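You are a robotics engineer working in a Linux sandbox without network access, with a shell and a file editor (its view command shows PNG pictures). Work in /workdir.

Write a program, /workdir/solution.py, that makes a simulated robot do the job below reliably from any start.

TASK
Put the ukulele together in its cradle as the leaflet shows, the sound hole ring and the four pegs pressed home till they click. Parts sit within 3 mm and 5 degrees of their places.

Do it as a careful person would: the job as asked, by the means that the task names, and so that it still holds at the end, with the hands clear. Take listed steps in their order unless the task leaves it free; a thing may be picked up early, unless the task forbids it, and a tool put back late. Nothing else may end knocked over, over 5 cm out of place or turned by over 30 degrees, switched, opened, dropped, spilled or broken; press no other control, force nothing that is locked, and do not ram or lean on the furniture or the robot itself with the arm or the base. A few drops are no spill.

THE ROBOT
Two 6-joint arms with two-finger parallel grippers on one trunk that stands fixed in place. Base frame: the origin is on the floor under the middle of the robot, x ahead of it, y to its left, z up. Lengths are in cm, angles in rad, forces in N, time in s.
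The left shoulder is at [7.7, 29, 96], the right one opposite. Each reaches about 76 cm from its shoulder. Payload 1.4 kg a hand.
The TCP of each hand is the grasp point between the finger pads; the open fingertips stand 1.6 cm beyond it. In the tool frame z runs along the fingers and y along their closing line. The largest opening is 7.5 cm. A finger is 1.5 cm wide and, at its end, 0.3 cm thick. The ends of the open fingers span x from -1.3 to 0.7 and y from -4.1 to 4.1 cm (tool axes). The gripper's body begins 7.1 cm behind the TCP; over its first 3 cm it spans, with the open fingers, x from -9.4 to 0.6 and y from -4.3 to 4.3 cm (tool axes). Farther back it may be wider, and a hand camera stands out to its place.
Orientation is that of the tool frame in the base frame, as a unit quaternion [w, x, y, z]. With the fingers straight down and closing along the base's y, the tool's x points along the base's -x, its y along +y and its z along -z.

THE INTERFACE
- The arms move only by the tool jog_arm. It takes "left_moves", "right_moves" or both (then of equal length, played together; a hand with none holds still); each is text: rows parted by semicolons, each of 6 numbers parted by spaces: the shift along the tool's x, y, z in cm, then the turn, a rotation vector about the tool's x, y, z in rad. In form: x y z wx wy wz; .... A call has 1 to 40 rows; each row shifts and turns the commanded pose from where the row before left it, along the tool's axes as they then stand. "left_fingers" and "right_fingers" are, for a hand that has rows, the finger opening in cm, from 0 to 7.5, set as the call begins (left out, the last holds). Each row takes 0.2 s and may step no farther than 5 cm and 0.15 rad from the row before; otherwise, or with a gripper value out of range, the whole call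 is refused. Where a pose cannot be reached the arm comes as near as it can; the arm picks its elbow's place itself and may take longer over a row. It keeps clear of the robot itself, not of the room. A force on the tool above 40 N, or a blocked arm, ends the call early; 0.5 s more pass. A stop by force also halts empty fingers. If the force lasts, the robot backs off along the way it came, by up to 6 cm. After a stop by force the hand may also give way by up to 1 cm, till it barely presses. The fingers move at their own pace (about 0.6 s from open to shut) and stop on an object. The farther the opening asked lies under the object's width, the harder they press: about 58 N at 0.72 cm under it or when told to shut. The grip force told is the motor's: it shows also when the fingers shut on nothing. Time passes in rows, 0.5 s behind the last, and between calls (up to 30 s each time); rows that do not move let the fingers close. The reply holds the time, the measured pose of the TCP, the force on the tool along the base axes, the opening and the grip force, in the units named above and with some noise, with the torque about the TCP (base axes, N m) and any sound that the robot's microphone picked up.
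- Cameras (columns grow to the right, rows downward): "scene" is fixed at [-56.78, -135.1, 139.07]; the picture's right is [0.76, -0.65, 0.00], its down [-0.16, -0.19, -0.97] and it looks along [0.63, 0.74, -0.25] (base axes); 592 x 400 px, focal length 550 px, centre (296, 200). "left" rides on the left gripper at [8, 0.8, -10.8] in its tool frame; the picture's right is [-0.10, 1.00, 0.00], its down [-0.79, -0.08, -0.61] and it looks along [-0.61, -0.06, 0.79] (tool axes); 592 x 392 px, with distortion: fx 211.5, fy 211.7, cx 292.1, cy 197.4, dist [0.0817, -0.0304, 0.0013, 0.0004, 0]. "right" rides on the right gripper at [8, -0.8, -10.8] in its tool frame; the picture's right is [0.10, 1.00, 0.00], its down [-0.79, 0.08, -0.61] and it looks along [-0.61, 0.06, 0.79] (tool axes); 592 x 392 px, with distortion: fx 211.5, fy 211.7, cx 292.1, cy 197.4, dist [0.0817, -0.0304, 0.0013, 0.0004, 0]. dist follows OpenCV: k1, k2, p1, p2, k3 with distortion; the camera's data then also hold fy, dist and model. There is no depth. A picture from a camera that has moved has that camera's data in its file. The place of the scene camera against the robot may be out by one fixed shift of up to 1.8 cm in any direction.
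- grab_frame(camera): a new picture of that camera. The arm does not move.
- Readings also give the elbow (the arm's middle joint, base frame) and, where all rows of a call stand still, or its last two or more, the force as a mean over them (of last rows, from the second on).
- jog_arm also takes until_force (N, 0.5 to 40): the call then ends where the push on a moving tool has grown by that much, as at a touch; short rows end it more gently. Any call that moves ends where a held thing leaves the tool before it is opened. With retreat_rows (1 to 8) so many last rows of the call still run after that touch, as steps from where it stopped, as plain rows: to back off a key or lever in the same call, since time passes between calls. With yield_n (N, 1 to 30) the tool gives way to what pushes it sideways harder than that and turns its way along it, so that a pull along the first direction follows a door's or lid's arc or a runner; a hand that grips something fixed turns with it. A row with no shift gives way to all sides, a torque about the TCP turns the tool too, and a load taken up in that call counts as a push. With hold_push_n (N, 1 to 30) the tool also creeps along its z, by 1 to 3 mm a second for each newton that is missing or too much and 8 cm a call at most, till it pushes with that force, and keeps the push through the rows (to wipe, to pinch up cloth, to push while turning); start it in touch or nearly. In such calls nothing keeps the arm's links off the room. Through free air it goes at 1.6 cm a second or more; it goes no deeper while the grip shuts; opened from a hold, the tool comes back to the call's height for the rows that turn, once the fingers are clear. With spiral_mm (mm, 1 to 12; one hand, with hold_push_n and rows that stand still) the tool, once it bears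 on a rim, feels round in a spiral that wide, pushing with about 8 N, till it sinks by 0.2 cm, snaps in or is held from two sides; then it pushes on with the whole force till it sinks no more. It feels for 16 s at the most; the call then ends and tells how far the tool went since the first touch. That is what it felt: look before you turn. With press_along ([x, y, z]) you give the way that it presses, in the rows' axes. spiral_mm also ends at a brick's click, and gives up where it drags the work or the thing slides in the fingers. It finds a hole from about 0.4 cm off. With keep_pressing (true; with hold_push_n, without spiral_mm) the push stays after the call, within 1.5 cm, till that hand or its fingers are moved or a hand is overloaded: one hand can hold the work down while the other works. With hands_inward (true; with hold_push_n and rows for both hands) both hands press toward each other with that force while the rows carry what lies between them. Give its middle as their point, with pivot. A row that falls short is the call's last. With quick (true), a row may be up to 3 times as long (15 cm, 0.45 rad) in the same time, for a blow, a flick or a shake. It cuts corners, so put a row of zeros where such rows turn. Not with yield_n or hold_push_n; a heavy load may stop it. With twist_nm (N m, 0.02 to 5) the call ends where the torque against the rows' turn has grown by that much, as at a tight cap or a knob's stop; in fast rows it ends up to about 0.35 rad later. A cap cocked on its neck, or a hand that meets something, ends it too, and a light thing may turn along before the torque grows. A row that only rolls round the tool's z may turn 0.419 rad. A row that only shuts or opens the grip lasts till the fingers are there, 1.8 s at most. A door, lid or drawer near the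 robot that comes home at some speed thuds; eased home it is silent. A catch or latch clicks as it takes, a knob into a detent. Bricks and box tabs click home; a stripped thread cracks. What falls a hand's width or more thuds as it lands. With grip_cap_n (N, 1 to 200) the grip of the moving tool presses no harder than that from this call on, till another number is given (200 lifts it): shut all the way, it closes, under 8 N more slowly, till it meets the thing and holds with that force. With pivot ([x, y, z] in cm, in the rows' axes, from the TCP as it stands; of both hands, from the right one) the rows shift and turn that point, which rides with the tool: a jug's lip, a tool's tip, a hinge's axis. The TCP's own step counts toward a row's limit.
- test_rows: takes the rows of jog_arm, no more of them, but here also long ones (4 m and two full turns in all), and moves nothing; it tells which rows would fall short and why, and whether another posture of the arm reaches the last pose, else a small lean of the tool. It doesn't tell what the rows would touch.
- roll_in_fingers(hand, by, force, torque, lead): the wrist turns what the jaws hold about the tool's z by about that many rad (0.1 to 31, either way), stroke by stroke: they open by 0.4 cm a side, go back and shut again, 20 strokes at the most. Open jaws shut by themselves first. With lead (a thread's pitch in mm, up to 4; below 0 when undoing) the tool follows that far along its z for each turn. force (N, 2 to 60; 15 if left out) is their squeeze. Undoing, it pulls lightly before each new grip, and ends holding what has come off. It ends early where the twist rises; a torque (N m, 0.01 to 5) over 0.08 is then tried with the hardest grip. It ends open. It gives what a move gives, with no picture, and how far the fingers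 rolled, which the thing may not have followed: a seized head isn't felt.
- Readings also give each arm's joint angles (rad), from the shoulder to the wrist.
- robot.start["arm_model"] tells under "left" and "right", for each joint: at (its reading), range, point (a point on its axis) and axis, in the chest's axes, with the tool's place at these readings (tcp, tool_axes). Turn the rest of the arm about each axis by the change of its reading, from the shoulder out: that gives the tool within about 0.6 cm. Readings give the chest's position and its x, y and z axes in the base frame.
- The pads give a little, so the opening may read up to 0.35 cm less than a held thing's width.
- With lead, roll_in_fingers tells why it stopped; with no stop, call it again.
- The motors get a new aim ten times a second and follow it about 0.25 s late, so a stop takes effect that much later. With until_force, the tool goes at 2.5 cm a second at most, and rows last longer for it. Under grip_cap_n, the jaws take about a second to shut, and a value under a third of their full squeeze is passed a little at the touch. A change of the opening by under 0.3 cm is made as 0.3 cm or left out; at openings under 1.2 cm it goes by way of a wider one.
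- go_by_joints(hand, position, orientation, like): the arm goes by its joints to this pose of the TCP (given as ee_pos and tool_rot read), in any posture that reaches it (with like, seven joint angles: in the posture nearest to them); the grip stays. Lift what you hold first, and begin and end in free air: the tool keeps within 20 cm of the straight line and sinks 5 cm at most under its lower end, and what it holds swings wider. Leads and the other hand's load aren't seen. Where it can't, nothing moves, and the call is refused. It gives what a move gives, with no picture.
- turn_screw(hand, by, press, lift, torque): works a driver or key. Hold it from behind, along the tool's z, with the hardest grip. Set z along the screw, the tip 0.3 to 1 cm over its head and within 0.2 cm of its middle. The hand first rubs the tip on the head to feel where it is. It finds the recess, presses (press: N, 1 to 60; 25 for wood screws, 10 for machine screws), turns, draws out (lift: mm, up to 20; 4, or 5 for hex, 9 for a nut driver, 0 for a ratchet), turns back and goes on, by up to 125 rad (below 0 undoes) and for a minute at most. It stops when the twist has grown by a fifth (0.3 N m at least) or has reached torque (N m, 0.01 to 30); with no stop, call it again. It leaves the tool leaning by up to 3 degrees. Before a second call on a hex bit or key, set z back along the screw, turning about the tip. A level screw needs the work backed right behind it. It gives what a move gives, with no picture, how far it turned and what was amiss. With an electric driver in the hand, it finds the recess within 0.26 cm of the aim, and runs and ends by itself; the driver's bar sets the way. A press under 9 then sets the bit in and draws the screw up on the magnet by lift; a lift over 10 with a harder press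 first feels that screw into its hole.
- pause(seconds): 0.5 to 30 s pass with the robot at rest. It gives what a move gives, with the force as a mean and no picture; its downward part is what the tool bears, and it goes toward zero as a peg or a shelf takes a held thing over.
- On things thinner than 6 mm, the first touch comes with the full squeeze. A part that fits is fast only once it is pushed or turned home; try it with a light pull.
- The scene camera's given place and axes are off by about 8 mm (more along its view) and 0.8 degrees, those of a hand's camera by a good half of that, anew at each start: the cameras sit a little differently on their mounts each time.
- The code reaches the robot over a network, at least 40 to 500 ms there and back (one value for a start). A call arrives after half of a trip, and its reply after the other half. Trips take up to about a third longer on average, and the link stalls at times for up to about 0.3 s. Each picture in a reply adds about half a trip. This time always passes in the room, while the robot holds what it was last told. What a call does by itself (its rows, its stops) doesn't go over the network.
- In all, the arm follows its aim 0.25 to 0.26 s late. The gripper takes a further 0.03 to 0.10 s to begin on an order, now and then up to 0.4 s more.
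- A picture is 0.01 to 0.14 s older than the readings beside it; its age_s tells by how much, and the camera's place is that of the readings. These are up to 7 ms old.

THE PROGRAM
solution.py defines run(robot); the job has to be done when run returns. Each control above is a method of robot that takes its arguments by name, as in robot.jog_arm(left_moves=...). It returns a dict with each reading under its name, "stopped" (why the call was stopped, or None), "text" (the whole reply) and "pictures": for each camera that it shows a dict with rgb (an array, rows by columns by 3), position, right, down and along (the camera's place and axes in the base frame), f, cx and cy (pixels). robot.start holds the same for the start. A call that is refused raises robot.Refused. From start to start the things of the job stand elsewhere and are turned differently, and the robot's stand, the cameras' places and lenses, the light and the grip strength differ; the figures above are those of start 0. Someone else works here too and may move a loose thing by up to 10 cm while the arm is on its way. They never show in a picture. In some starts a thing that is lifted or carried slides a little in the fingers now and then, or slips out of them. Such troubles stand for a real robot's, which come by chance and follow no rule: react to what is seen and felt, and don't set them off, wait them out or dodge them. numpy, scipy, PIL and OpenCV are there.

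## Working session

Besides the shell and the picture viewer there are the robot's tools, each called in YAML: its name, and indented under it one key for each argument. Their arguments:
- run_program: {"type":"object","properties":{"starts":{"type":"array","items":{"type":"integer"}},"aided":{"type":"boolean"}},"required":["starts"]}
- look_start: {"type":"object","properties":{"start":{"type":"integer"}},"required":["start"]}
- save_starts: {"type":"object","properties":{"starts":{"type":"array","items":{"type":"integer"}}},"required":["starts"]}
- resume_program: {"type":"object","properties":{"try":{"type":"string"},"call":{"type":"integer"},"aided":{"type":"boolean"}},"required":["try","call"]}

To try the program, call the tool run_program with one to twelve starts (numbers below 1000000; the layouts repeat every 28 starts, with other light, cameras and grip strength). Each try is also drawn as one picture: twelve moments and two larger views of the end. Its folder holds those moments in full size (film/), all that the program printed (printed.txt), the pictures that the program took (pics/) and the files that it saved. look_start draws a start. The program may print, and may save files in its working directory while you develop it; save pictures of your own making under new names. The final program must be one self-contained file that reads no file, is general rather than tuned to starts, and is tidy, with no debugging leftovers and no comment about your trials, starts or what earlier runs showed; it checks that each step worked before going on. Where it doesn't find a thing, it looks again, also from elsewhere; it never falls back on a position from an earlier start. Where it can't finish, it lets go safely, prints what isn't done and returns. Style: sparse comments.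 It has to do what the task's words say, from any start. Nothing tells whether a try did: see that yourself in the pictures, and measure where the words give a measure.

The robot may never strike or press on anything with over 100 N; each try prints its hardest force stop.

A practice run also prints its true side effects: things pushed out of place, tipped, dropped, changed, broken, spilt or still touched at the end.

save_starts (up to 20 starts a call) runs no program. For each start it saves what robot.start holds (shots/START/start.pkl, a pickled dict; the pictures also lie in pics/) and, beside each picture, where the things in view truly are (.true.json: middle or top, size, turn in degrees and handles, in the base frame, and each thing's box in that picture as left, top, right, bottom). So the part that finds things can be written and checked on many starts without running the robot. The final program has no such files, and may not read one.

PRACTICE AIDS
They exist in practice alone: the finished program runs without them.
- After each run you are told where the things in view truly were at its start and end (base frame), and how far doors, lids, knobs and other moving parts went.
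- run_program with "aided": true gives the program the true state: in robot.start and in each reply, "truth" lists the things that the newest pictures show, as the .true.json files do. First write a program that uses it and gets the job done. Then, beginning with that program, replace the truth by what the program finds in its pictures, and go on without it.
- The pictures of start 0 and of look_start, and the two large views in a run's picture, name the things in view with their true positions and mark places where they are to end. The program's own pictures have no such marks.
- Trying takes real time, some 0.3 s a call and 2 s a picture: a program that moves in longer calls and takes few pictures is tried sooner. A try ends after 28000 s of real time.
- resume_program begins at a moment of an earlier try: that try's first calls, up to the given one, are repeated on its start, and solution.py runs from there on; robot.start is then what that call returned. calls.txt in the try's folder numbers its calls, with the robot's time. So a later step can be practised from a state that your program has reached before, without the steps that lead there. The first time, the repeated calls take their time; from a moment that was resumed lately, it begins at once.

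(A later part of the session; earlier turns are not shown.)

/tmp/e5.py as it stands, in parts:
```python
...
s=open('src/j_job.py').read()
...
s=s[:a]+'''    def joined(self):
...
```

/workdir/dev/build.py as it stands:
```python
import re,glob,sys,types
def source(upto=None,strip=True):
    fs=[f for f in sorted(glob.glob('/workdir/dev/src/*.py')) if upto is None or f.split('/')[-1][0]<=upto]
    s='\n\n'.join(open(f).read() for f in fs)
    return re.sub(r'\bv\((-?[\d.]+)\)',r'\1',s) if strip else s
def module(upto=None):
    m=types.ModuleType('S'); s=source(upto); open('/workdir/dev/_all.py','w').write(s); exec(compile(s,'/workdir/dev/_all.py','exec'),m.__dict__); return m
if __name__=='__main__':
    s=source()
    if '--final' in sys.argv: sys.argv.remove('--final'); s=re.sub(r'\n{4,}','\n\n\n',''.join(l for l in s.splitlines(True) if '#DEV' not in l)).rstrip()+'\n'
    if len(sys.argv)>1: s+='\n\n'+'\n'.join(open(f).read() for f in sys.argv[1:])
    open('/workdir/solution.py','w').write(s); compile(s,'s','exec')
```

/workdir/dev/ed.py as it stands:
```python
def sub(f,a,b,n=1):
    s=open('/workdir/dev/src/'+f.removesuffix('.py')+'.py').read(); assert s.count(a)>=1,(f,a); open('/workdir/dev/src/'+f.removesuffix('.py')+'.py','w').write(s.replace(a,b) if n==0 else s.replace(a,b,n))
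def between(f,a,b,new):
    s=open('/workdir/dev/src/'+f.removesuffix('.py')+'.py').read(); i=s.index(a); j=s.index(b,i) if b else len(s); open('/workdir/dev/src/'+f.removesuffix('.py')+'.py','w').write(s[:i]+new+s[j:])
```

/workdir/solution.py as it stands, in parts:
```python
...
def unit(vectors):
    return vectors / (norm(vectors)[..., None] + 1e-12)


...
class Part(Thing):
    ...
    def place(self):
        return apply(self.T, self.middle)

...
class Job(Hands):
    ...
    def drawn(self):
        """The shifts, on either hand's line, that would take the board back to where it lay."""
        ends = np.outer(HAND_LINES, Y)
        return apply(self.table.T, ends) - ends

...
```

```bash
cd /workdir; grep -n "40 N" runs/053_start1025/calls.txt | cut -c1-300; n=$(grep -n "40 N" runs/053_start1025/calls.txt | head -1 | cut -d: -f1); sed -n "$((n-14)),$((n+4))p" runs/053_start1025/calls.txt | cut -c1-420; sed -n 275,290p runs/053_start1025/log.txt | cut -c1-200; cat runs/053_start1025/calls.txt | head -3 | cut -c1-300
```

```text
  press l 0.96 1.30 [ 0.13 -0.75 -0.00] [-0.75  0.41  0.23] T[48.7, -4.3, 78.9] y-95.0 t7 T[51.1, 21.9, 78.0] y-95.0 t0
  press l 1.81 1.24 [ 0.08 -0.82 -0.00] [-0.74  0.48  0.25] T[48.7, -4.3, 78.9] y-95.0 t7 T[51.1, 21.9, 78.1] y-95.0 t0
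  press l 2.91 1.28 [ 0.18 -0.59 -0.00] [-0.00  0.14  0.49] T[48.7, -4.3, 78.9] y-95.0 t7 T[51.1, 21.9, 78.0] y-95.0 t0
  press l 3.86 1.26 [ 0.19 -0.55 -0.00] [0.24 0.01 0.57] T[48.7, -4.3, 78.9] y-95.0 t7 T[51.1, 21.9, 78.0] y-95.0 t0
insert neck 0 True 1.45 [ 0.16 -0.64 -0.00] T[48.8, -4.3, 79.0] y-95.0 t6 T[51.1, 21.9, 78.0] y-95.0 t0
RELEASED neck False T[48.7, -4.2, 79.0] y-95.0 t6 T[51.1, 21.9, 78.0] y-95.0 t0
look left 0.86 [ 0.07 -0.03  0.08  0.08 -0.06  0.02] body 0.80 81 neck 0.75 186 bridge 1.00 168
  snap 23
touch left 0.19 [ 0.13 -0.05 -0.99]
travel left (np.int64(4), 0, 0) [  0.49 -11.96  11.18]
look left 0.81 [ 0.03 -0.05 -0.18  0.00 -0.02  0.17] body 0.73 239 neck 0.85 286 bridge 0.81 36
  snap 24
  settle 0 0.43
  settle 1 0.08
  adv 1.07 0 0.00 [-0.06  0.00  0.00] [  0.11 -11.85   8.58] [ 0.07  0.14 -0.07] T[51.1, 21.9, 78.0] y-95.0 t0
  adv 0.55 0.30 -0.21 [0.01 0.01 0.00] [  0.17 -11.84   8.07] [-0.02  0.00 -0.07] T[51.1, 21.9, 78.0] y-95.0 t0
1 2.7 s jog_arm
2 5.2 s jog_arm
3 5.5 s grab_framesed: invalid option -- '1'
Usage: sed [OPTION]... {script-only-if-no-other-script} [input-file]...

  -n, --quiet, --silent
                 suppress automatic printing of pattern space
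      --debug
                 annotate program execution
  -e script, --expression=script
                 add the script to the commands to be executed
  -f script-file, --file=script-file
                 add the contents of script-file to the commands to be executed
  --follow-symlinks
                 follow symlinks when processing in place
  -i[SUFFIX], --in-place[=SUFFIX]
                 edit files in place (makes backup if SUFFIX supplied)
  -l N, --line-length=N
                 specify the desired line-wrap length for the 'l' command
  --posix
                 disable all GNU extensions.
  -E, -r, --regexp-extended
                 use extended regular expressions in the script
                 (for portability use POSIX -E).
  -s, --separate
                 consider files as separate rather than as a single,
                 continuous long stream.
      --sandbox
                 operate in sandbox mode (disable e/r/w commands).
  -u, --unbuffered
                 load minimal amounts of data from the input files and flush
                 the output buffers more often
  -z, --null-data
                 separate lines by NUL characters
      --help     display this help and exit
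      --version  output version information and exit

If no -e, --expression, -f, or --file option is given, then the first
non-option argument is taken as the sed script to interpret.  All
remaining arguments are names of input files; if no input files are
specified, then the standard input is read.

GNU sed home page: <https://www.gnu.org/software/sed/>.
General help using GNU software: <https://www.gnu.org/gethelp/>.
```

```bash
cd /workdir/dev; export PYTHONPATH=.:/tmp:$PYTHONPATH; python - <<'E'
from ed import sub
sub('j_job',"""            way = unit(self.drawn().mean(0))
            if self.drawn()[:, 0].max() < 2.5:
                return
""","""            if self.drawn()[:, 0].max() < 2.5:
                return
            way = unit(self.drawn().mean(0))
""")
sub('j_job','''"""The shifts, on either hand's line, that would take the board back to where it lay."""''','''"""The shifts, on either hand's line, that would take the board back to its first place."""''')
E
python build.py --final; python /tmp/unused.py; cp -r src src_054; cd ..; python -c "import solution; print('ok')"; wc -l solution.py; grep -n "DEV\|log(\|truth\|open(\|pickle\|cfg" solution.py | head; head -20 solution.py
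```

```text
unused def run 2537
unused local candidates 929 {'total'}
attr unread []
165
ok
2545 solution.py
353:    return np.stack([np.log(r + g + b), (r - b) / (r + b), (r - g) / (r + g)], -1)
894:        light = np.uint8(np.log(cv2.GaussianBlur(view.rgb.sum(2), (0, 0), .5) + 18) * 38)
968:    wanted, found = (np.log((c + 25) / (behind[shown] + 25)) for c in (colour[shown], seen[shown] / gain))
"""Assembles the ukulele kit.

Lengths are in cm. The world frame is the work board's: its origin lies on the board under the
middle of the body, x points away from the robot, y to the body's tail, z up.
"""
import collections
import copy
import itertools

import cv2
import numpy as np
from scipy.spatial.transform import Rotation

DEG = np.pi / 180
X, Y, Z = np.eye(3)


def rot(vector):
    return Rotation.from_rotvec(vector).as_matrix()
```

run_program:
  starts: [1054,1046,1044,1048]

```text
start 1054: the program ran to its end; ended at 2175 s after 1661 calls; force stops 1, the hardest at 40 N; side effects: none; picture: runs/054_start1054/film.png
truly, at the start (base frame, cm): ukulele neck middle [46.5, -24.2, 77.2], turned -90.0 degrees; ukulele fretboard middle [45.0, 20.0, 76.0], turned -90.0 degrees; ebony string nut middle [59.5, 28.5, 76.2], turned -90.0 degrees; ukulele bridge middle [39.6, 12.2, 75.0], turned -178.0 degrees; sound hole ring middle [52.0, 34.5, 75.3], turned -165.0 degrees; friction peg middle [56.3, -40.0, 76.5], turned 0.0 degrees; friction peg middle [60.5, -40.0, 76.5], turned 0.0 degrees; friction peg middle [64.7, -40.0, 76.5], turned 0.0 degrees; friction peg middle [68.9, -40.0, 76.5], turned 0.0 degrees
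truly, at the end (base frame, cm): ukulele neck middle [62.6, -17.3, 78.7], turned -91.0 degrees; ukulele fretboard middle [62.7, -10.4, 80.8], turned -91.0 degrees; ebony string nut middle [62.5, -21.2, 80.8], turned 89.0 degrees; ukulele bridge middle [63.3, 14.1, 81.0], turned -91.0 degrees; bridge saddle middle [63.2, 13.6, 81.4], turned -91.0 degrees; sound hole ring middle [63.1, 5.4, 80.3], turned -17.0 degrees; friction peg middle [60.8, -24.1, 79.6], turned -91.0 degrees; friction peg middle [60.7, -28.3, 79.6], turned -91.0 degrees; friction peg middle [64.1, -26.2, 79.6], turned 89.0 degrees; friction peg middle [63.9, -30.4, 79.6], turned 89.0 degrees
Held up at 76 s: the bridge cannot be taken
Held up at 603 s: the nut does not go in
Held up at 759 s: the fingers met something beside the ring
Held up at 973 s: the left arm was stopped: stopped in row 3 (left hand): the held thing left the tool; the commanded pose is now the measured one
Held up at 1031 s: the saddle is not where it was
Held up at 1204 s: the saddle is not where it was
Held up at 1227 s: the saddle is not where it was
Held up at 1262 s: the left arm was stopped: stopped in row 1 (left hand): the force on the tool passed its limit at 40 N (the readings are from after the stop); the commanded pose is now the measured one
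Checking the work so far, since the left arm was stopped: stopped in row 1 (left hand): the force on the tool passed its limit at 40 N (the readings are from after the stop); the commanded pose is now the measured one
Held up at 1336 s: the saddle is not where it was
Held up at 1462 s: the left arm was stopped: stopped in row 1 (left hand): the held thing left the tool; the commanded pose is now the measured one
Held up at 1472 s: the saddle is not where it was
The ukulele is put together.

start 1046: the program ran to its end; ended at 1698 s after 1329 calls; force stops 0; side effects: none; picture: runs/054_start1046/film.png
truly, at the start (base frame, cm): ukulele neck middle [46.5, -19.2, 77.2], turned -90.0 degrees; ukulele fretboard middle [45.0, 25.0, 76.0], turned -90.0 degrees; ebony string nut middle [59.5, 33.5, 76.2], turned -90.0 degrees; ukulele bridge middle [43.9, 5.3, 75.4], turned 67.0 degrees; bridge saddle middle [67.0, 33.5, 76.2], turned -90.0 degrees; sound hole ring middle [52.8, 36.9, 75.4], turned 7.0 degrees; friction peg middle [56.3, -35.0, 76.5], turned 0.0 degrees; friction peg middle [60.5, -35.0, 76.5], turned 0.0 degrees; friction peg middle [64.7, -35.0, 76.5], turned 0.0 degrees; friction peg middle [68.9, -35.0, 76.5], turned 0.0 degrees
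truly, at the end (base frame, cm): ukulele neck middle [63.3, -12.8, 78.7], turned -92.0 degrees; ukulele fretboard middle [63.6, -5.9, 80.8], turned -93.0 degrees; ebony string nut middle [63.1, -16.7, 80.8], turned -92.0 degrees; ukulele bridge middle [64.3, 18.6, 81.0], turned -92.0 degrees; bridge saddle middle [64.4, 18.0, 81.4], turned -92.0 degrees; sound hole ring middle [64.1, 9.9, 80.3], turned -115.0 degrees; friction peg middle [61.3, -19.6, 79.6], turned -92.0 degrees; friction peg middle [61.2, -23.8, 79.6], turned -92.0 degrees; friction peg middle [64.6, -21.8, 79.6], turned 88.0 degrees
truly, parts that move: teal box left front ear turns from 90 (shut) to 0 (open) degrees: -0 at the start, -0 to -0 on the way, -0 at the end; teal box inner wall turns from 90 (shut) to 0 (open) degrees: 0 at the start, 0 to 0 on the way, 0 at the end; teal box front wall turns from 90 (shut) to 0 (open) degrees: -0 at the start, -0 to -0 on the way, -0 at the end
The ukulele is put together.

start 1044: the program ran to its end; ended at 1808 s after 1439 calls; force stops 0; side effects: none; picture: runs/054_start1044/film.png
truly, at the start (base frame, cm): ukulele neck middle [41.5, -14.2, 77.2], turned -90.0 degrees; ukulele fretboard middle [40.0, 30.0, 76.0], turned -90.0 degrees; ebony string nut middle [54.5, 38.5, 76.2], turned -90.0 degrees; ukulele bridge middle [34.8, 16.7, 75.2], turned -93.0 degrees; sound hole ring middle [51.5, 44.7, 75.2], turned 55.0 degrees; friction peg middle [51.3, -29.9, 76.5], turned 0.0 degrees; friction peg middle [55.5, -29.9, 76.5], turned 0.0 degrees; friction peg middle [59.7, -29.9, 76.5], turned 0.0 degrees; friction peg middle [63.9, -29.9, 76.5], turned 0.0 degrees; ukulele work board middle [51.5, 4.0, 76.9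], turned -90.0 degrees; ukulele body middle [58.0, 18.0, 78.0], turned -90.0 degrees; yellow patch plug middle [60.5, -44.4, 74.7], turned -90.0 degrees; green patch plug middle [60.5, -48.6, 74.7], turned -90.0 degrees; yellow patch plug middle [60.5, -40.2, 74.7], turned -90.0 degrees; green patch plug middle [60.5, -52.8, 74.7], turned -90.0 degrees
truly, at the end (base frame, cm): ukulele neck middle [58.4, -7.5, 78.7], turned -91.0 degrees; ukulele fretboard middle [58.5, -0.6, 80.8], turned -91.0 degrees; ebony string nut middle [58.5, -11.4, 80.8], turned -91.0 degrees; ukulele bridge middle [58.7, 23.8, 81.0], turned -91.0 degrees; bridge saddle middle [58.7, 23.3, 81.4], turned 89.0 degrees; sound hole ring middle [58.6, 15.1, 80.3], turned -71.0 degrees; friction peg middle [56.7, -14.4, 79.6], turned -91.0 degrees; friction peg middle [56.6, -18.6, 79.5], turned -91.0 degrees; friction peg middle [59.9, -16.5, 79.6], turned 89.0 degrees; friction peg middle [59.9, -20.7, 79.6], turned 89.0 degrees
Held up at 542 s: the nut lies otherwise than planned
Held up at 547 s: the nut lies otherwise than planned
Held up at 837 s: the ring lies otherwise than planned
The ukulele is put together.

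start 1048: the program ran to its end; ended at 2110 s after 1371 calls; force stops 0; side effects: none; picture: runs/054_start1048/film.png
truly, at the start (base frame, cm): ukulele neck middle [41.5, -29.2, 77.2], turned -90.0 degrees; ukulele fretboard middle [40.0, 15.0, 76.0], turned -90.0 degrees; ebony string nut middle [54.5, 23.5, 76.2], turned -90.0 degrees; ukulele bridge middle [52.6, -17.1, 75.4], turned -99.0 degrees; bridge saddle middle [63.0, 26.3, 75.4], turned -54.0 degrees; sound hole ring middle [47.0, 23.5, 75.4], turned -90.0 degrees; friction peg middle [51.3, -45.0, 76.5], turned 0.0 degrees; friction peg middle [55.5, -45.0, 76.5], turned 0.0 degrees; friction peg middle [59.7, -45.0, 76.5], turned 0.0 degrees; friction peg middle [63.9, -45.0, 76.5], turned 0.0 degrees; red patch plug middle [60.5, 41.6, 74.7], turned -90.0 degrees; blue patch plug middle [60.5, 37.4, 74.7], turned -90.0 degrees; red patch plug middle [60.5, 45.8, 74.7], turned -90.0 degrees; blue patch plug middle [60.5, 33.2, 74.7], turned -90.0 degrees
truly, at the end (base frame, cm): ukulele neck middle [58.3, -22.5, 78.7], turned -90.0 degrees; ukulele fretboard middle [58.4, -15.6, 80.8], turned -90.0 degrees; ebony string nut middle [58.4, -26.4, 80.7], turned -90.0 degrees; ukulele bridge middle [58.4, 8.8, 81.0], turned -90.0 degrees; bridge saddle middle [58.4, 8.3, 81.4], turned -90.0 degrees; sound hole ring middle [58.4, 0.1, 80.3], turned -145.0 degrees; friction peg middle [56.7, -29.4, 79.5], turned -90.0 degrees; friction peg middle [56.6, -33.6, 79.6], turned -90.0 degrees; friction peg middle [59.9, -31.5, 79.6], turned 90.0 degrees; friction peg middle [59.9, -35.7, 79.6], turned 90.0 degrees
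The ukulele is put together.
```

```bash
cd /workdir; ls runs/054_start1046 runs/054_start1046/film; ls runs/054_start1054/pics | wc -l
```

```text
runs/054_start1046:
calls.txt
film
film.png
pics
printed.txt
solution.py

runs/054_start1046/film:
00_0s.png
01_87s.png
02_122s.png
03_194s.png
04_268s.png
05_413s.png
06_574s.png
07_829s.png
08_971s.png
09_1194s.png
10_1395s.png
11_1698s.png
418
```

View /workdir/runs/054_start1046/film.png

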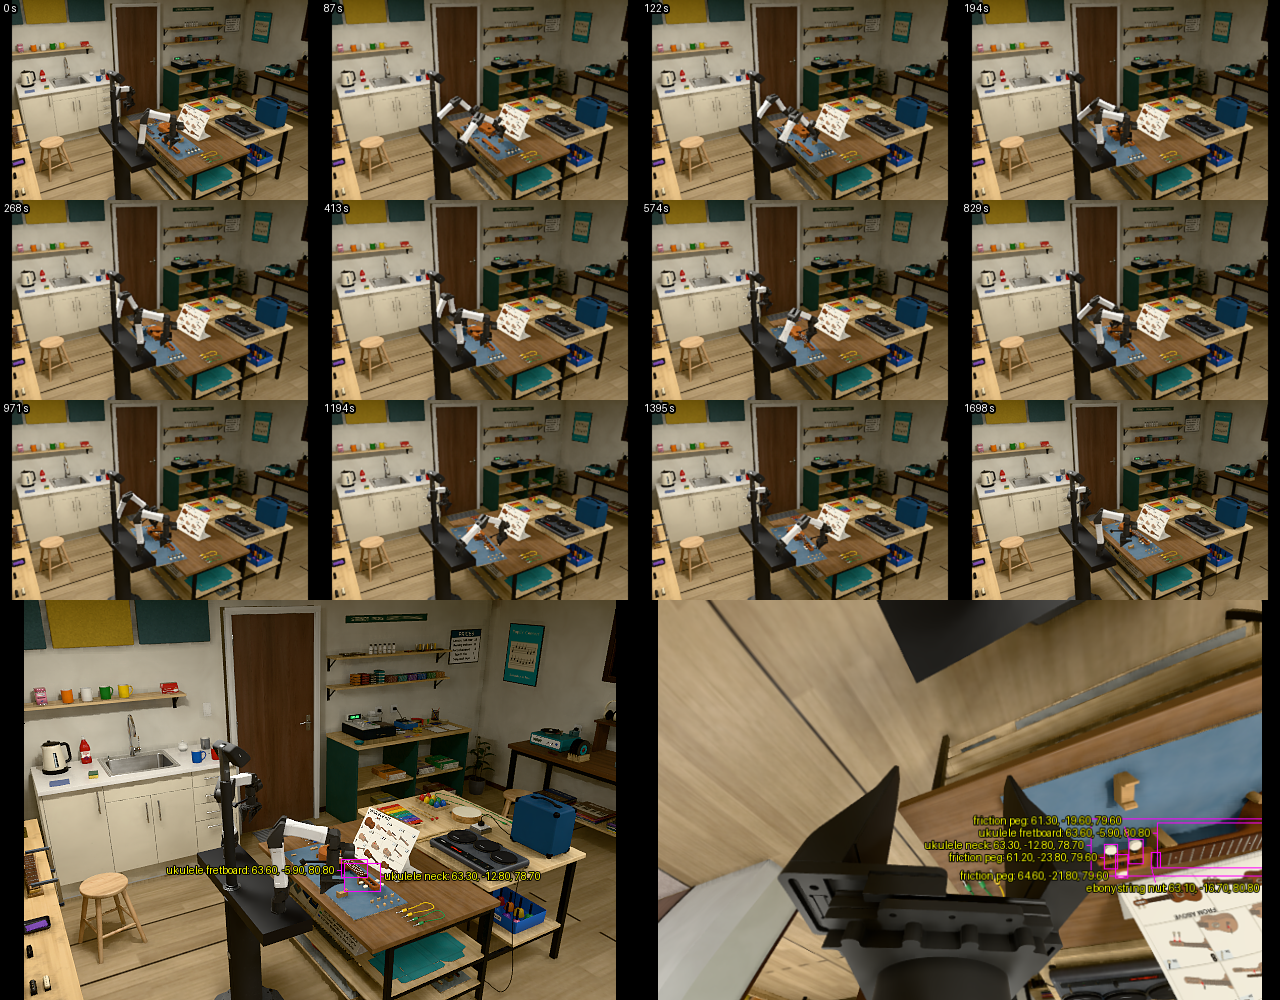

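View /workdir/runs/054_start1054/film.png

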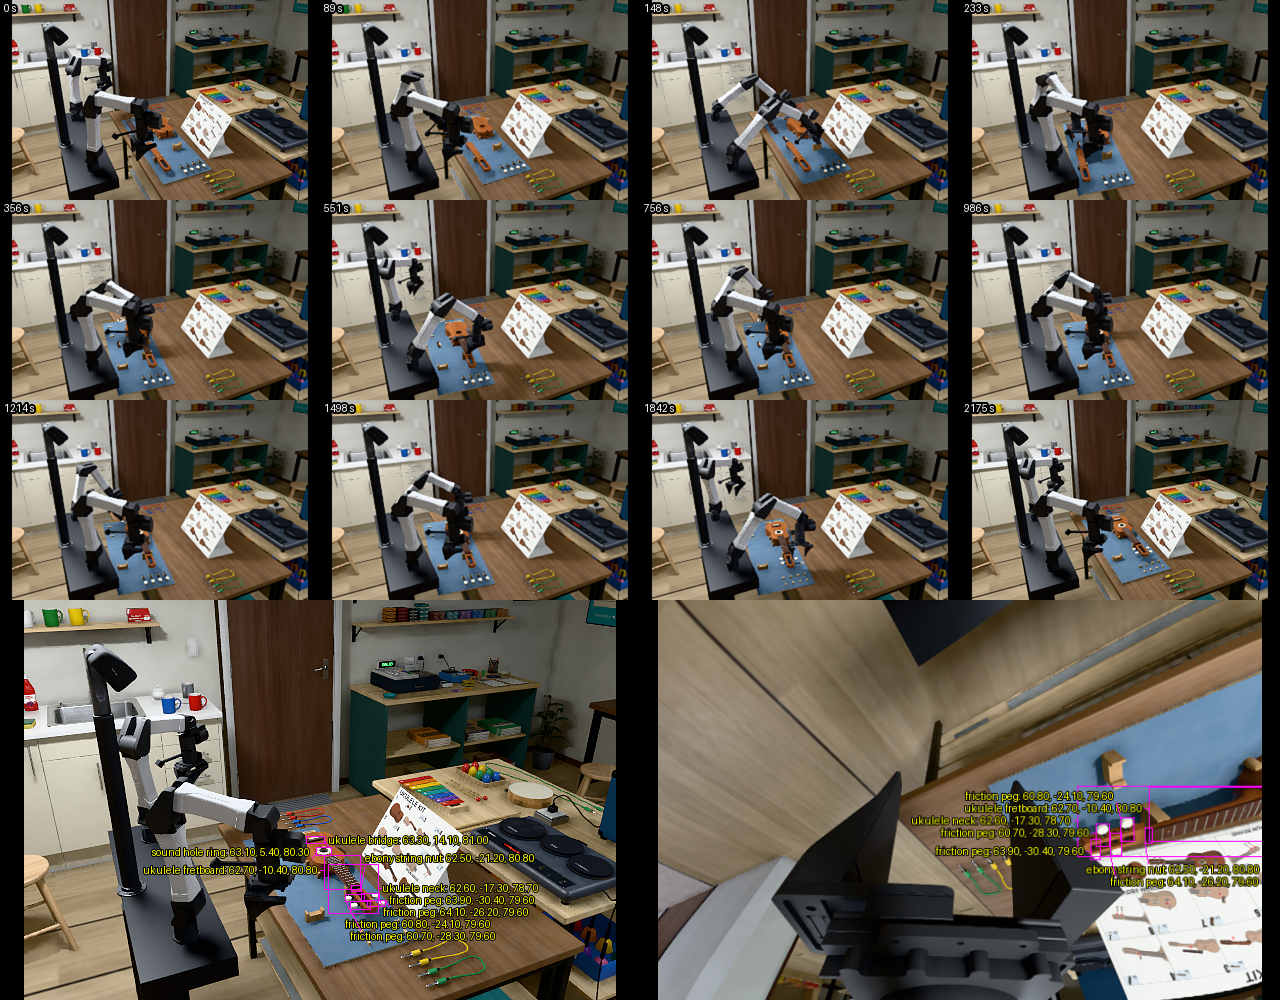

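```bash
cd /workdir; ls runs/054_start1046/pics/*.png | tail -14; python - <<'E'
from PIL import Image
import glob
f=[p for p in sorted(glob.glob('/workdir/runs/054_start1046/pics/*.png')) if 'right' in p][-6:]
W=Image.new('RGB',(592*3,392*2))
for i,p in enumerate(f): W.paste(Image.open(p),(592*(i%3),392*(i//3)))
W.save('/tmp/m1046.jpg',quality=88)
E
```

```text
runs/054_start1046/pics/885_right.png
runs/054_start1046/pics/887_right.png
runs/054_start1046/pics/900_right.png
runs/054_start1046/pics/904_right.png
runs/054_start1046/pics/907_right.png
runs/054_start1046/pics/935_right.png
runs/054_start1046/pics/940_right.png
runs/054_start1046/pics/943_right.png
runs/054_start1046/pics/945_right.png
runs/054_start1046/pics/967_right.png
runs/054_start1046/pics/969_right.png
runs/054_start1046/pics/986_right.png
runs/054_start1046/pics/990_right.png
runs/054_start1046/pics/995_right.png
```

View /tmp/m1046.jpg

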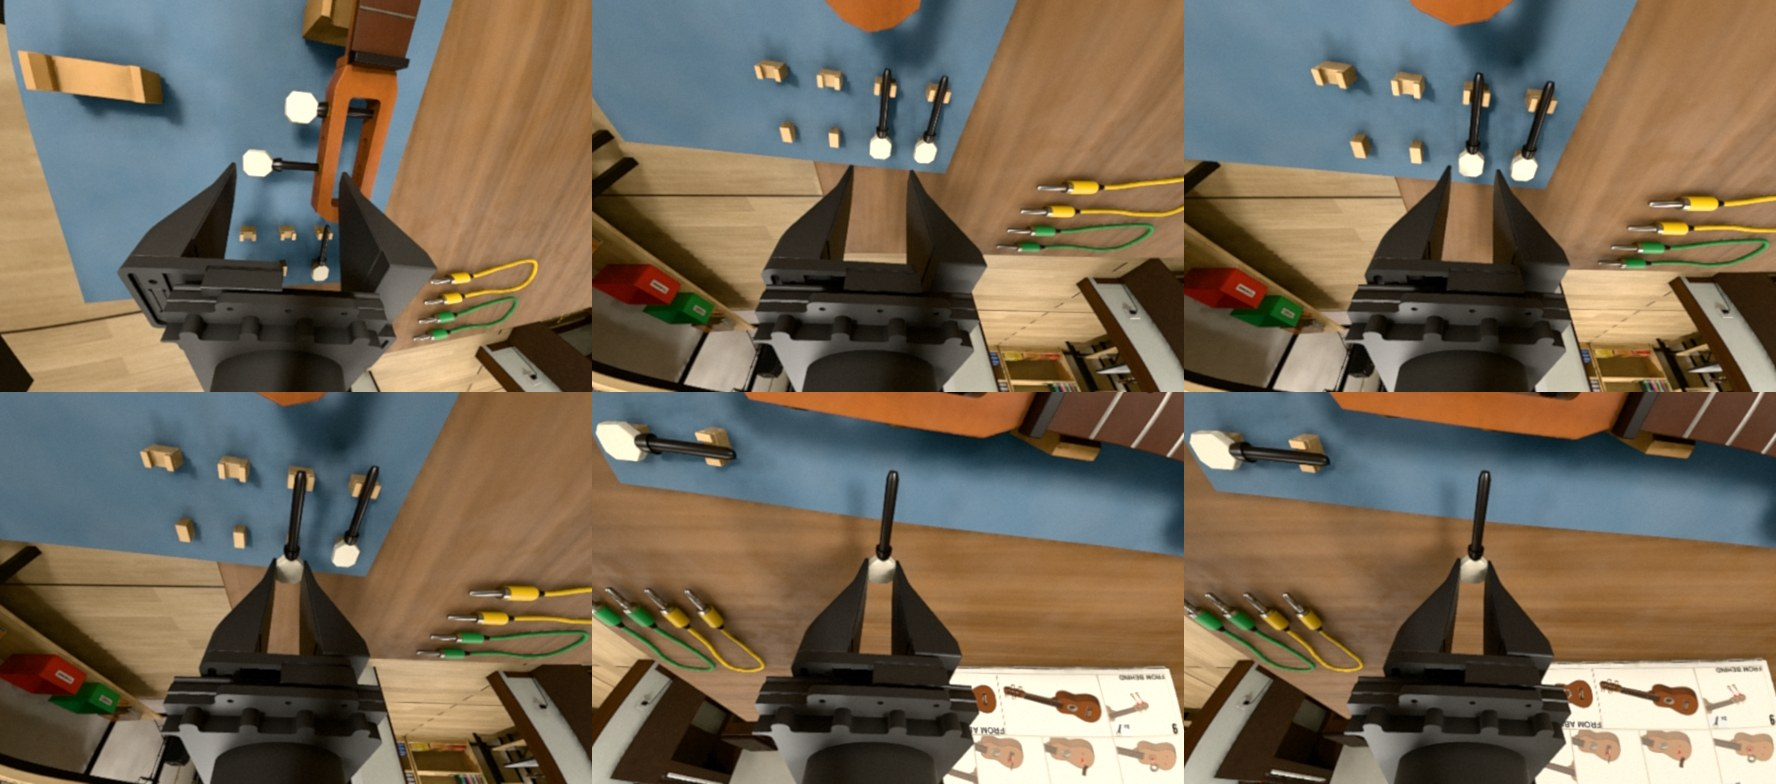

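```bash
cd /workdir; cat > /tmp/last.py <<'E'
from PIL import Image
import glob,sys,os
run=sys.argv[1]; n=int(sys.argv[2]) if len(sys.argv)>2 else 6
f=sorted(glob.glob('/workdir/runs/%s/pics/*.png'%run),key=lambda p:int(os.path.basename(p).split('_')[0]))
f=[p for p in f if 'scene' not in p][-n:]
print([os.path.basename(p) for p in f])
W=Image.new('RGB',(592*3,392*((n+2)//3)))
for i,p in enumerate(f): W.paste(Image.open(p),(592*(i%3),392*(i//3)))
W.save('/tmp/last_%s.jpg'%run,quality=88)
E
python /tmp/last.py 054_start1046 6
```

```text
['1279_right.png', '1348_left.png', '1349_right.png', '1353_right.png', '1355_right.png', '1388_right.png']
```

View /tmp/last_054_start1046.jpg

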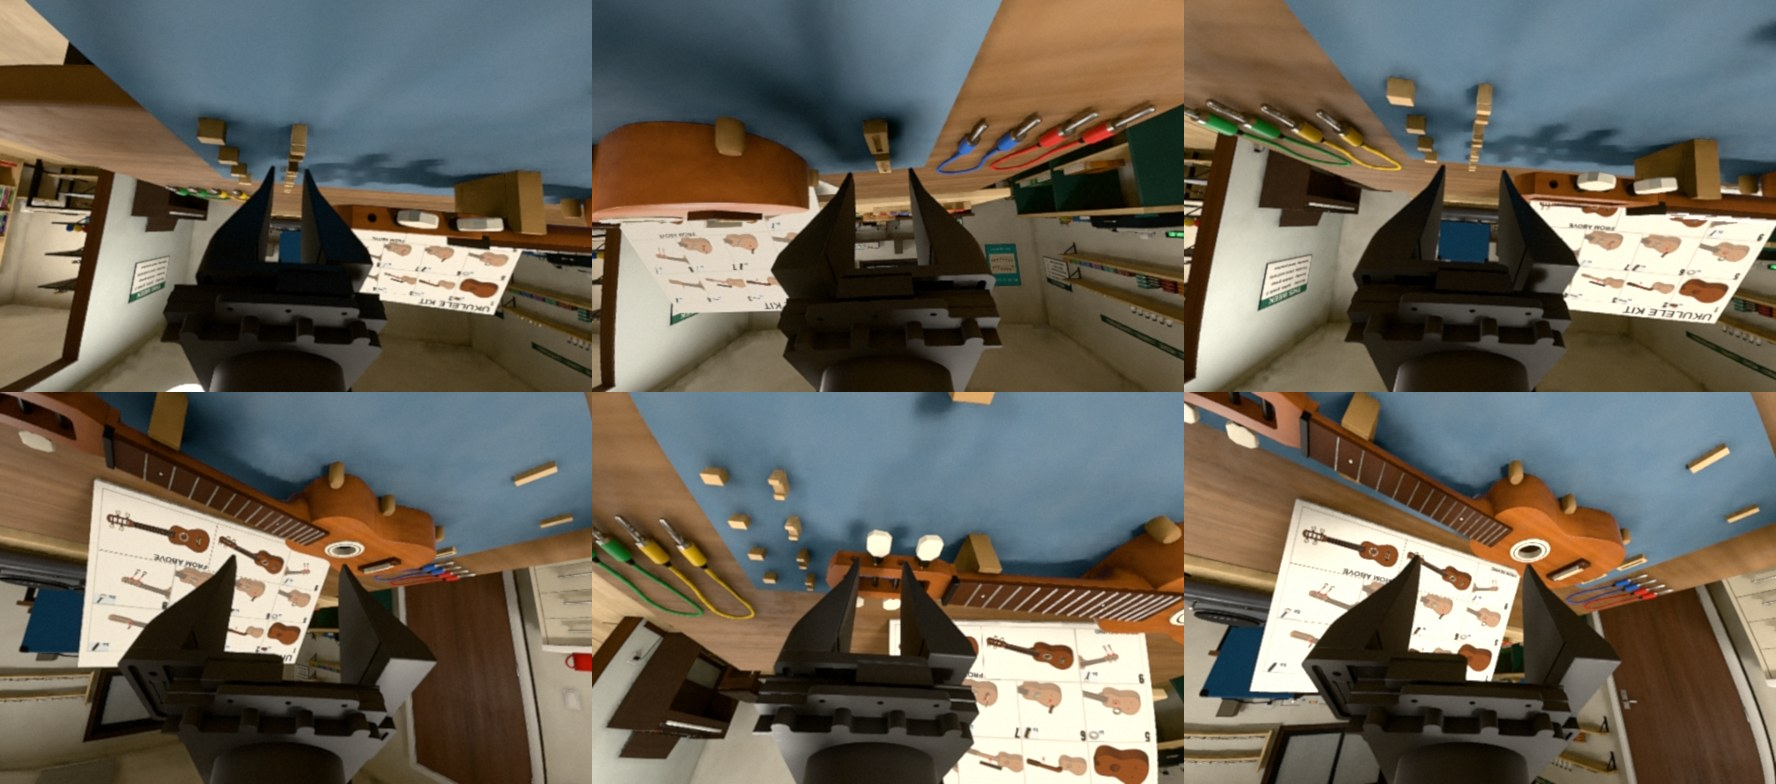

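run_program:
  starts: [1053,1039,1036,1049,1052,1057]

```text
start 1053: the program ran to its end; ended at 1874 s after 1491 calls; force stops 0; side effects: none; picture: runs/055_start1053/film.png
truly, at the start (base frame, cm): ukulele neck middle [36.8, -3.6, 76.2], turned 87.0 degrees; ukulele fretboard middle [40.0, 35.0, 76.0], turned -90.0 degrees; ebony string nut middle [54.5, 43.5, 76.2], turned -90.0 degrees; ukulele bridge middle [45.4, 7.2, 75.4], turned -101.0 degrees; sound hole ring middle [47.0, 43.5, 75.4], turned -90.0 degrees; friction peg middle [51.3, -25.0, 76.5], turned 0.0 degrees; friction peg middle [55.5, -25.0, 76.5], turned 0.0 degrees; friction peg middle [59.7, -25.0, 76.5], turned 0.0 degrees; friction peg middle [63.9, -25.0, 76.5], turned 0.0 degrees; ukulele work board middle [51.5, 9.0, 76.9], turned -90.0 degrees; ukulele body middle [58.0, 23.0, 78.0], turned -90.0 degrees; green patch plug middle [60.5, -43.6, 74.7], turned -90.0 degrees; yellow patch plug middle [60.5, -39.4, 74.7], turned -90.0 degrees; green patch plug middle [60.5, -47.8, 74.7], turned -90.0 degrees; yellow patch plug middle [60.5, -35.2, 74.7], turned -90.0 degrees
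truly, at the end (base frame, cm): ukulele neck middle [58.5, -2.3, 78.7], turned -92.0 degrees; ukulele fretboard middle [58.6, 4.6, 80.8], turned -91.0 degrees; ebony string nut middle [58.3, -6.1, 80.8], turned -92.0 degrees; ukulele bridge middle [59.3, 29.1, 81.0], turned -91.0 degrees; bridge saddle middle [59.2, 28.5, 81.4], turned 89.0 degrees; sound hole ring middle [59.1, 20.4, 80.3], turned -40.0 degrees; friction peg middle [56.6, -9.0, 79.6], turned -92.0 degrees; friction peg middle [56.5, -13.2, 79.6], turned -92.0 degrees; friction peg middle [59.8, -11.2, 79.6], turned 88.0 degrees; friction peg middle [59.7, -15.4, 79.6], turned 88.0 degrees
truly, parts that move: teal box left front ear turns from 90 (shut) to 0 (open) degrees: -0 at the start, -0 to -0 on the way, -0 at the end; teal box inner wall turns from 90 (shut) to 0 (open) degrees: 0 at the start, 0 to 0 on the way, 0 at the end; teal box front wall turns from 90 (shut) to 0 (open) degrees: -0 at the start, -0 to -0 on the way, -0 at the end
Held up at 800 s: the fretboard does not go in
The ukulele is put together.

start 1039: the program ran to its end; ended at 1883 s after 1194 calls; force stops 0; side effects: none; picture: runs/055_start1039/film.png
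truly, at the start (base frame, cm): ukulele neck middle [41.5, -24.2, 77.2], turned -90.0 degrees; ukulele fretboard middle [40.0, 20.0, 76.0], turned -90.0 degrees; ebony string nut middle [54.5, 28.5, 76.2], turned -90.0 degrees; ukulele bridge middle [48.0, -24.5, 75.4], turned -168.0 degrees; sound hole ring middle [54.6, 35.3, 75.1], turned -153.0 degrees; friction peg middle [51.3, -40.0, 76.5], turned 0.0 degrees; friction peg middle [55.5, -40.0, 76.5], turned 0.0 degrees; friction peg middle [59.7, -40.0, 76.5], turned 0.0 degrees; friction peg middle [63.9, -40.0, 76.5], turned 0.0 degrees; blue patch plug middle [60.5, 42.4, 74.7], turned -90.0 degrees; red patch plug middle [60.5, 46.6, 74.7], turned -90.0 degrees; blue patch plug middle [60.5, 38.2, 74.7], turned -90.0 degrees; yellow patch plug middle [60.5, -50.2, 74.7], turned -90.0 degrees; red patch plug middle [60.5, 50.8, 74.7], turned -90.0 degrees; yellow patch plug middle [60.5, -54.4, 74.7], turned -90.0 degrees
truly, at the end (base frame, cm): ukulele neck middle [58.1, -17.7, 78.7], turned -91.0 degrees; ukulele fretboard middle [58.2, -10.8, 80.8], turned -91.0 degrees; ebony string nut middle [58.2, -21.6, 80.8], turned -91.0 degrees; ukulele bridge middle [58.6, 13.6, 81.0], turned -91.0 degrees; bridge saddle middle [58.6, 13.1, 81.4], turned 89.0 degrees; sound hole ring middle [58.5, 5.0, 80.3], turned -69.0 degrees; friction peg middle [56.3, -24.5, 79.5], turned -91.0 degrees; friction peg middle [56.2, -28.7, 79.6], turned -91.0 degrees; friction peg middle [59.6, -26.7, 79.6], turned 89.0 degrees
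truly, parts that move: teal box left front ear turns from 90 (shut) to 0 (open) degrees: -0 at the start, -0 to -0 on the way, -0 at the end
The ukulele is put together.

start 1036: the program ran to its end; ended at 5817 s after 1910 calls; force stops 0; side effects: uk neck on the floor; picture: runs/055_start1036/film.png
truly, at the start (base frame, cm): ukulele neck middle [40.1, -21.1, 75.7], turned -84.0 degrees; ukulele fretboard middle [45.0, 25.0, 76.0], turned -90.0 degrees; ebony string nut middle [59.5, 33.5, 76.2], turned -90.0 degrees; ukulele bridge middle [44.6, 10.2, 75.4], turned -71.0 degrees; bridge saddle middle [69.3, 28.1, 75.4], turned 99.0 degrees; sound hole ring middle [52.5, 31.2, 75.4], turned -17.0 degrees; friction peg middle [56.3, -35.0, 76.5], turned 0.0 degrees; friction peg middle [60.5, -35.0, 76.5], turned 0.0 degrees; friction peg middle [64.7, -35.0, 76.5], turned 0.0 degrees; friction peg middle [68.9, -35.0, 76.5], turned 0.0 degrees
truly, at the end (base frame, cm): ukulele neck middle [27.8, -7.6, 5.2], turned 127.0 degrees; ukulele fretboard middle [46.0, 26.0, 76.0], turned -91.0 degrees; ebony string nut middle [60.6, 34.1, 76.2], turned -91.0 degrees; bridge saddle middle [70.3, 28.6, 75.4], turned 98.0 degrees; sound hole ring middle [53.6, 32.0, 75.4], turned -18.0 degrees; friction peg middle [56.1, -34.2, 76.5], turned 0.0 degrees; friction peg middle [60.3, -34.3, 76.5], turned 0.0 degrees
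truly, parts that move: teal box inner wall turns from 90 (shut) to 0 (open) degrees: 0 at the start, 0 to 0 on the way, 0 at the end; teal box left front ear turns from 90 (shut) to 0 (open) degrees: -0 at the start, -0 to -0 on the way, -0 at the end; teal box front wall turns from 90 (shut) to 0 (open) degrees: -0 at the start, -0 to -0 on the way, -0 at the end; teal box right front ear turns from 90 (shut) to 0 (open) degrees: -0 at the start, -0 to -0 on the way, -0 at the end; teal box right side turns from 90 (shut) to 0 (open) degrees: 0 at the start, 0 to 0 on the way, 0 at the end
Held up at 629 s: the neck was not found
Held up at 961 s: the neck was not found
Held up at 1292 s: the neck was not found
Held up at 1640 s: the neck was not found
Checking the work so far, since the neck was not found
Held up at 1965 s: the neck was not found
Held up at 2294 s: the neck was not found
Held up at 2638 s: the neck was not found
Held up at 2981 s: the neck was not found
Checking the work so far, since the neck was not found
Held up at 3311 s: the neck was not found
Held up at 3655 s: the neck was not found
Held up at 3980 s: the neck was not found
Held up at 4345 s: the neck was not found
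Checking the work so far, since the neck was not found
Held up at 4691 s: the neck was not found
Held up at 5042 s: the neck was not found
Held up at 5379 s: the neck was not found
Held up at 5695 s: the neck was not found
Checking the work so far, since the neck was not found
Not fitted: neck, fretboard, nut, ring, bridge, saddle, peg, peg, peg, peg

start 1049: the program ran to its end; ended at 1982 s after 1375 calls; force stops 13, the hardest at 53 N; side effects: uk neck is still touched; uk fretboard is still touched; picture: runs/055_start1049/film.png
truly, at the start (base frame, cm): ukulele neck middle [40.6, -7.2, 76.2], turned -27.0 degrees; ukulele fretboard middle [30.0, 35.0, 76.0], turned -90.0 degrees; ebony string nut middle [44.5, 43.5, 76.2], turned -90.0 degrees; ukulele bridge middle [26.7, 18.5, 75.4], turned 11.0 degrees; bridge saddle middle [49.8, 41.2, 75.4], turned 61.0 degrees; sound hole ring middle [37.7, 41.2, 75.4], turned 74.0 degrees; friction peg middle [41.3, -25.0, 76.5], turned 0.0 degrees; friction peg middle [45.5, -25.0, 76.5], turned 0.0 degrees; friction peg middle [49.7, -25.0, 76.5], turned 0.0 degrees; friction peg middle [53.9, -25.0, 76.5], turned 0.0 degrees; ukulele body middle [48.0, 23.0, 78.0], turned -90.0 degrees; ukulele work board middle [41.5, 9.0, 76.9], turned -90.0 degrees; green patch plug middle [50.5, -43.6, 74.7], turned -90.0 degrees; yellow patch plug middle [50.5, -39.4, 74.7], turned -90.0 degrees; green patch plug middle [50.5, -47.8, 74.7], turned -90.0 degrees; yellow patch plug middle [50.5, -35.2, 74.7], turned -90.0 degrees
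truly, at the end (base frame, cm): ukulele neck middle [27.9, 6.8, 79.0], turned -93.0 degrees; ukulele fretboard middle [30.4, 13.5, 78.4], turned -93.0 degrees; ebony string nut middle [31.1, 1.6, 75.4], turned -96.0 degrees; ukulele bridge middle [47.2, 31.7, 81.0], turned -97.0 degrees; sound hole ring middle [46.2, 23.1, 80.3], turned -124.0 degrees; friction peg middle [28.2, 0.2, 81.6], turned -100.0 degrees; friction peg middle [28.0, -4.0, 82.2], turned -86.0 degrees; friction peg middle [28.5, -2.3, 78.6], turned 103.0 degrees; friction peg middle [28.3, -6.5, 79.1], turned 82.0 degrees; ukulele work board middle [38.8, 13.3, 76.9], turned -95.0 degrees; ukulele body middle [46.6, 26.5, 78.0], turned -97.0 degrees; green patch plug middle [50.5, -43.6, 74.7], turned -90.0 degrees; yellow patch plug middle [50.5, -39.4, 74.7], turned -90.0 degrees; green patch plug middle [50.5, -47.8, 74.7], turned -90.0 degrees; yellow patch plug middle [50.5, -35.2, 74.7], turned -90.0 degrees; ukulele kit leaflet middle [73.1, 9.4, 87.3], turned -83.0 degrees
topped: stopped in row 3 (left hand): the force on the tool passed its limit at 44 N (the readings are from after the stop); the commanded pose is now the measured one
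Held up at 1887 s: the left arm was stopped: stopped in row 3 (left hand): the force on the tool passed its limit at 46 N (the readings are from after the stop); the commanded pose is now the measured one
Gave up: the left arm was stopped: stopped in row 3 (left hand): the force on the tool passed its limit at 46 N (the readings are from after the stop); the commanded pose is now the measured one
Held up at 1893 s: the left arm was stopped: stopped in row 3 (left hand): the force on the tool passed its limit at 44 N (the readings are from after the stop); the commanded pose is now the measured one
Held up at 1902 s: the left arm was stopped: stopped in row 2 (left hand): the force on the tool passed its limit at 49 N (the readings are from after the stop); the commanded pose is now the measured one
Held up at 1912 s: the left arm was stopped: stopped in row 2 (left hand): the force on the tool passed its limit at 47 N (the readings are from after the stop); the commanded pose is now the measured one
Held up at 1920 s: the left arm was stopped: stopped in row 3 (left hand): the force on the tool passed its limit at 41 N (the readings are from after the stop); the commanded pose is now the measured one
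Held up at 1927 s: the left arm was stopped: stopped in row 4 (left hand): the force on the tool passed its limit at 48 N (the readings are from after the stop); the commanded pose is now the measured one
Held up at 1934 s: the fretboard is not where it was
Held up at 1940 s: the left arm was stopped: stopped in row 2 (left hand): the force on the tool passed its limit at 43 N (the readings are from after the stop); the commanded pose is now the measured one
Held up at 1949 s: the fretboard cannot be put down there
Gave up: the fretboard cannot be put down there
Held up at 1960 s: the fretboard cannot be put down there
Held up at 1972 s: the fretboard cannot be put down there
Held up at 1981 s: the left arm was stopped: stopped in row 3 (left hand): the force on the tool passed its limit at 53 N (the readings are from after the stop); the commanded pose is now the measured one
Gave up: the left arm was stopped: stopped in row 3 (left hand): the force on the tool passed its limit at 53 N (the readings are from after the stop); the commanded pose is now the measured one
Not fitted: fretboard, nut

start 1052: the program ran to its end; ended at 1436 s after 1068 calls; force stops 0; side effects: none; picture: runs/055_start1052/film.png
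truly, at the start (base frame, cm): ukulele neck middle [52.9, -19.8, 76.2], turned -152.0 degrees; ukulele fretboard middle [40.0, 15.0, 76.0], turned -90.0 degrees; ebony string nut middle [54.5, 23.5, 76.2], turned -90.0 degrees; ukulele bridge middle [45.5, 14.2, 75.4], turned 16.0 degrees; bridge saddle middle [67.4, 26.5, 75.4], turned 93.0 degrees; sound hole ring middle [55.8, 28.7, 75.4], turned 178.0 degrees; friction peg middle [51.3, -45.0, 76.5], turned 0.0 degrees; friction peg middle [55.5, -45.0, 76.5], turned 0.0 degrees; friction peg middle [59.7, -45.0, 76.5], turned 0.0 degrees; friction peg middle [63.9, -45.0, 76.5], turned 0.0 degrees; red patch plug middle [60.5, 41.6, 74.7], turned -90.0 degrees; red patch plug middle [60.5, 45.8, 74.7], turned -90.0 degrees; blue patch plug middle [60.5, 37.4, 74.7], turned -90.0 degrees; blue patch plug middle [60.5, 33.2, 74.7], turned -90.0 degrees
truly, at the end (base frame, cm): ukulele neck middle [58.8, -22.1, 78.7], turned -90.0 degrees; ukulele fretboard middle [58.8, -15.2, 80.8], turned -90.0 degrees; ebony string nut middle [59.0, -25.9, 80.8], turned -90.0 degrees; ukulele bridge middle [58.8, 9.3, 81.0], turned -90.0 degrees; bridge saddle middle [58.7, 8.7, 81.4], turned 90.0 degrees; sound hole ring middle [58.8, 0.6, 80.3], turned 102.0 degrees; friction peg middle [57.1, -28.9, 79.6], turned -90.0 degrees; friction peg middle [57.1, -33.1, 79.6], turned -90.0 degrees; friction peg middle [60.4, -31.0, 79.6], turned 90.0 degrees; friction peg middle [60.4, -35.2, 79.6], turned 90.0 degrees
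The ukulele is put together.

start 1057: the program ran to its end; ended at 2057 s after 1475 calls; force stops 0; side effects: none; picture: runs/055_start1057/film.png
truly, at the start (base frame, cm): ukulele neck middle [41.5, -14.2, 77.2], turned -90.0 degrees; ukulele fretboard middle [40.0, 30.0, 76.0], turned -90.0 degrees; ebony string nut middle [54.5, 38.5, 76.2], turned -90.0 degrees; ukulele bridge middle [48.7, -0.6, 75.4], turned 37.0 degrees; bridge saddle middle [60.5, 36.3, 75.4], turned -70.0 degrees; sound hole ring middle [55.4, 44.5, 75.3], turned -59.0 degrees; friction peg middle [51.3, -29.9, 76.5], turned 0.0 degrees; friction peg middle [55.5, -29.9, 76.5], turned 0.0 degrees; friction peg middle [59.7, -29.9, 76.5], turned 0.0 degrees; friction peg middle [63.9, -29.9, 76.5], turned 0.0 degrees; blue patch plug middle [60.5, 48.2, 74.7], turned -90.0 degrees; yellow patch plug middle [60.5, -44.4, 74.7], turned -90.0 degrees; blue patch plug middle [60.5, 52.4, 74.7], turned -90.0 degrees; green patch plug middle [60.5, -48.6, 74.7], turned -90.0 degrees; yellow patch plug middle [60.5, -40.2, 74.7], turned -90.0 degrees; green patch plug middle [60.5, -52.8, 74.7], turned -90.0 degrees
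truly, at the end (base frame, cm): ukulele neck middle [58.5, -7.4, 78.7], turned -90.0 degrees; ukulele fretboard middle [58.5, -0.6, 80.8], turned -90.0 degrees; ebony string nut middle [58.7, -11.3, 80.8], turned -90.0 degrees; ukulele bridge middle [58.5, 23.9, 81.0], turned -90.0 degrees; bridge saddle middle [58.4, 23.4, 81.4], turned -90.0 degrees; sound hole ring middle [58.5, 15.2, 80.3], turned -113.0 degrees; friction peg middle [56.8, -14.3, 79.5], turned -90.0 degrees; friction peg middle [56.9, -18.5, 79.6], turned -90.0 degrees; friction peg middle [60.2, -16.4, 79.6], turned 90.0 degrees; friction peg middle [60.2, -20.6, 79.6], turned 90.0 degrees
Held up at 457 s: the fretboard does not go in
Held up at 496 s: the fretboard is not where it was
Held up at 900 s: the ring is not where it was
Held up at 1886 s: the right arm was stopped: stopped in row 2 (right hand): the arm was blocked; the commanded pose is now the measured one
The ukulele is put together.
```

```bash
cd /workdir; cut -c1-200 runs/055_start1049/printed.txt | head -20; ls runs/055_start1036/pics | wc -l; ls runs/055_start1036/film runs/055_start1049/film
```

```text
Held up at 1772 s: the left arm was stopped: stopped in row 5 (left hand): the arm was blocked; the commanded pose is now the measured one
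Held up at 1785 s: the fretboard cannot be put down there
Held up at 1796 s: the fretboard cannot be put down there
Held up at 1811 s: the left arm was stopped: stopped in row 2 (left hand): the force on the tool passed its limit at 43 N (the readings are from after the stop); the commanded pose is now the measured
Checking the work so far, since the left arm was stopped: stopped in row 2 (left hand): the force on the tool passed its limit at 43 N (the readings are from after the stop); the commanded pose is now
Held up at 1821 s: the left arm was stopped: stopped in row 2 (left hand): the force on the tool passed its limit at 45 N (the readings are from after the stop); the commanded pose is now the measured
Held up at 1832 s: the fretboard cannot be put down there
Held up at 1843 s: the left arm was stopped: out of reach
Held up at 1850 s: the left arm was stopped: stopped in row 4 (left hand): the force on the tool passed its limit at 44 N (the readings are from after the stop); the commanded pose is now the measured
Held up at 1860 s: the left arm was stopped: stopped in row 2 (left hand): the force on the tool passed its limit at 47 N (the readings are from after the stop); the commanded pose is now the measured
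Held up at 1871 s: the fretboard cannot be put down there
Held up at 1881 s: the left arm was stopped: stopped in row 3 (left hand): the force on the tool passed its limit at 44 N (the readings are from after the stop); the commanded pose is now the measured
Held up at 1887 s: the left arm was stopped: stopped in row 3 (left hand): the force on the tool passed its limit at 46 N (the readings are from after the stop); the commanded pose is now the measured
Gave up: the left arm was stopped: stopped in row 3 (left hand): the force on the tool passed its limit at 46 N (the readings are from after the stop); the commanded pose is now the measured one
Held up at 1893 s: the left arm was stopped: stopped in row 3 (left hand): the force on the tool passed its limit at 44 N (the readings are from after the stop); the commanded pose is now the measured
Held up at 1902 s: the left arm was stopped: stopped in row 2 (left hand): the force on the tool passed its limit at 49 N (the readings are from after the stop); the commanded pose is now the measured
Held up at 1912 s: the left arm was stopped: stopped in row 2 (left hand): the force on the tool passed its limit at 47 N (the readings are from after the stop); the commanded pose is now the measured
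Held up at 1920 s: the left arm was stopped: stopped in row 3 (left hand): the force on the tool passed its limit at 41 N (the readings are from after the stop); the commanded pose is now the measured
Held up at 1927 s: the left arm was stopped: stopped in row 4 (left hand): the force on the tool passed its limit at 48 N (the readings are from after the stop); the commanded pose is now the measured
Held up at 1934 s: the fretboard is not where it was
1300
runs/055_start1036/film:
00_0s.png
01_98s.png
02_277s.png
03_545s.png
04_1053s.png
05_1454s.png
06_1988s.png
07_2730s.png
08_3740s.png
09_4367s.png
10_5099s.png
11_5817s.png

runs/055_start1049/film:
00_0s.png
01_62s.png
02_150s.png
03_215s.png
04_332s.png
05_453s.png
06_696s.png
07_951s.png
08_1171s.png
09_1386s.png
10_1709s.png
11_1982s.png
```

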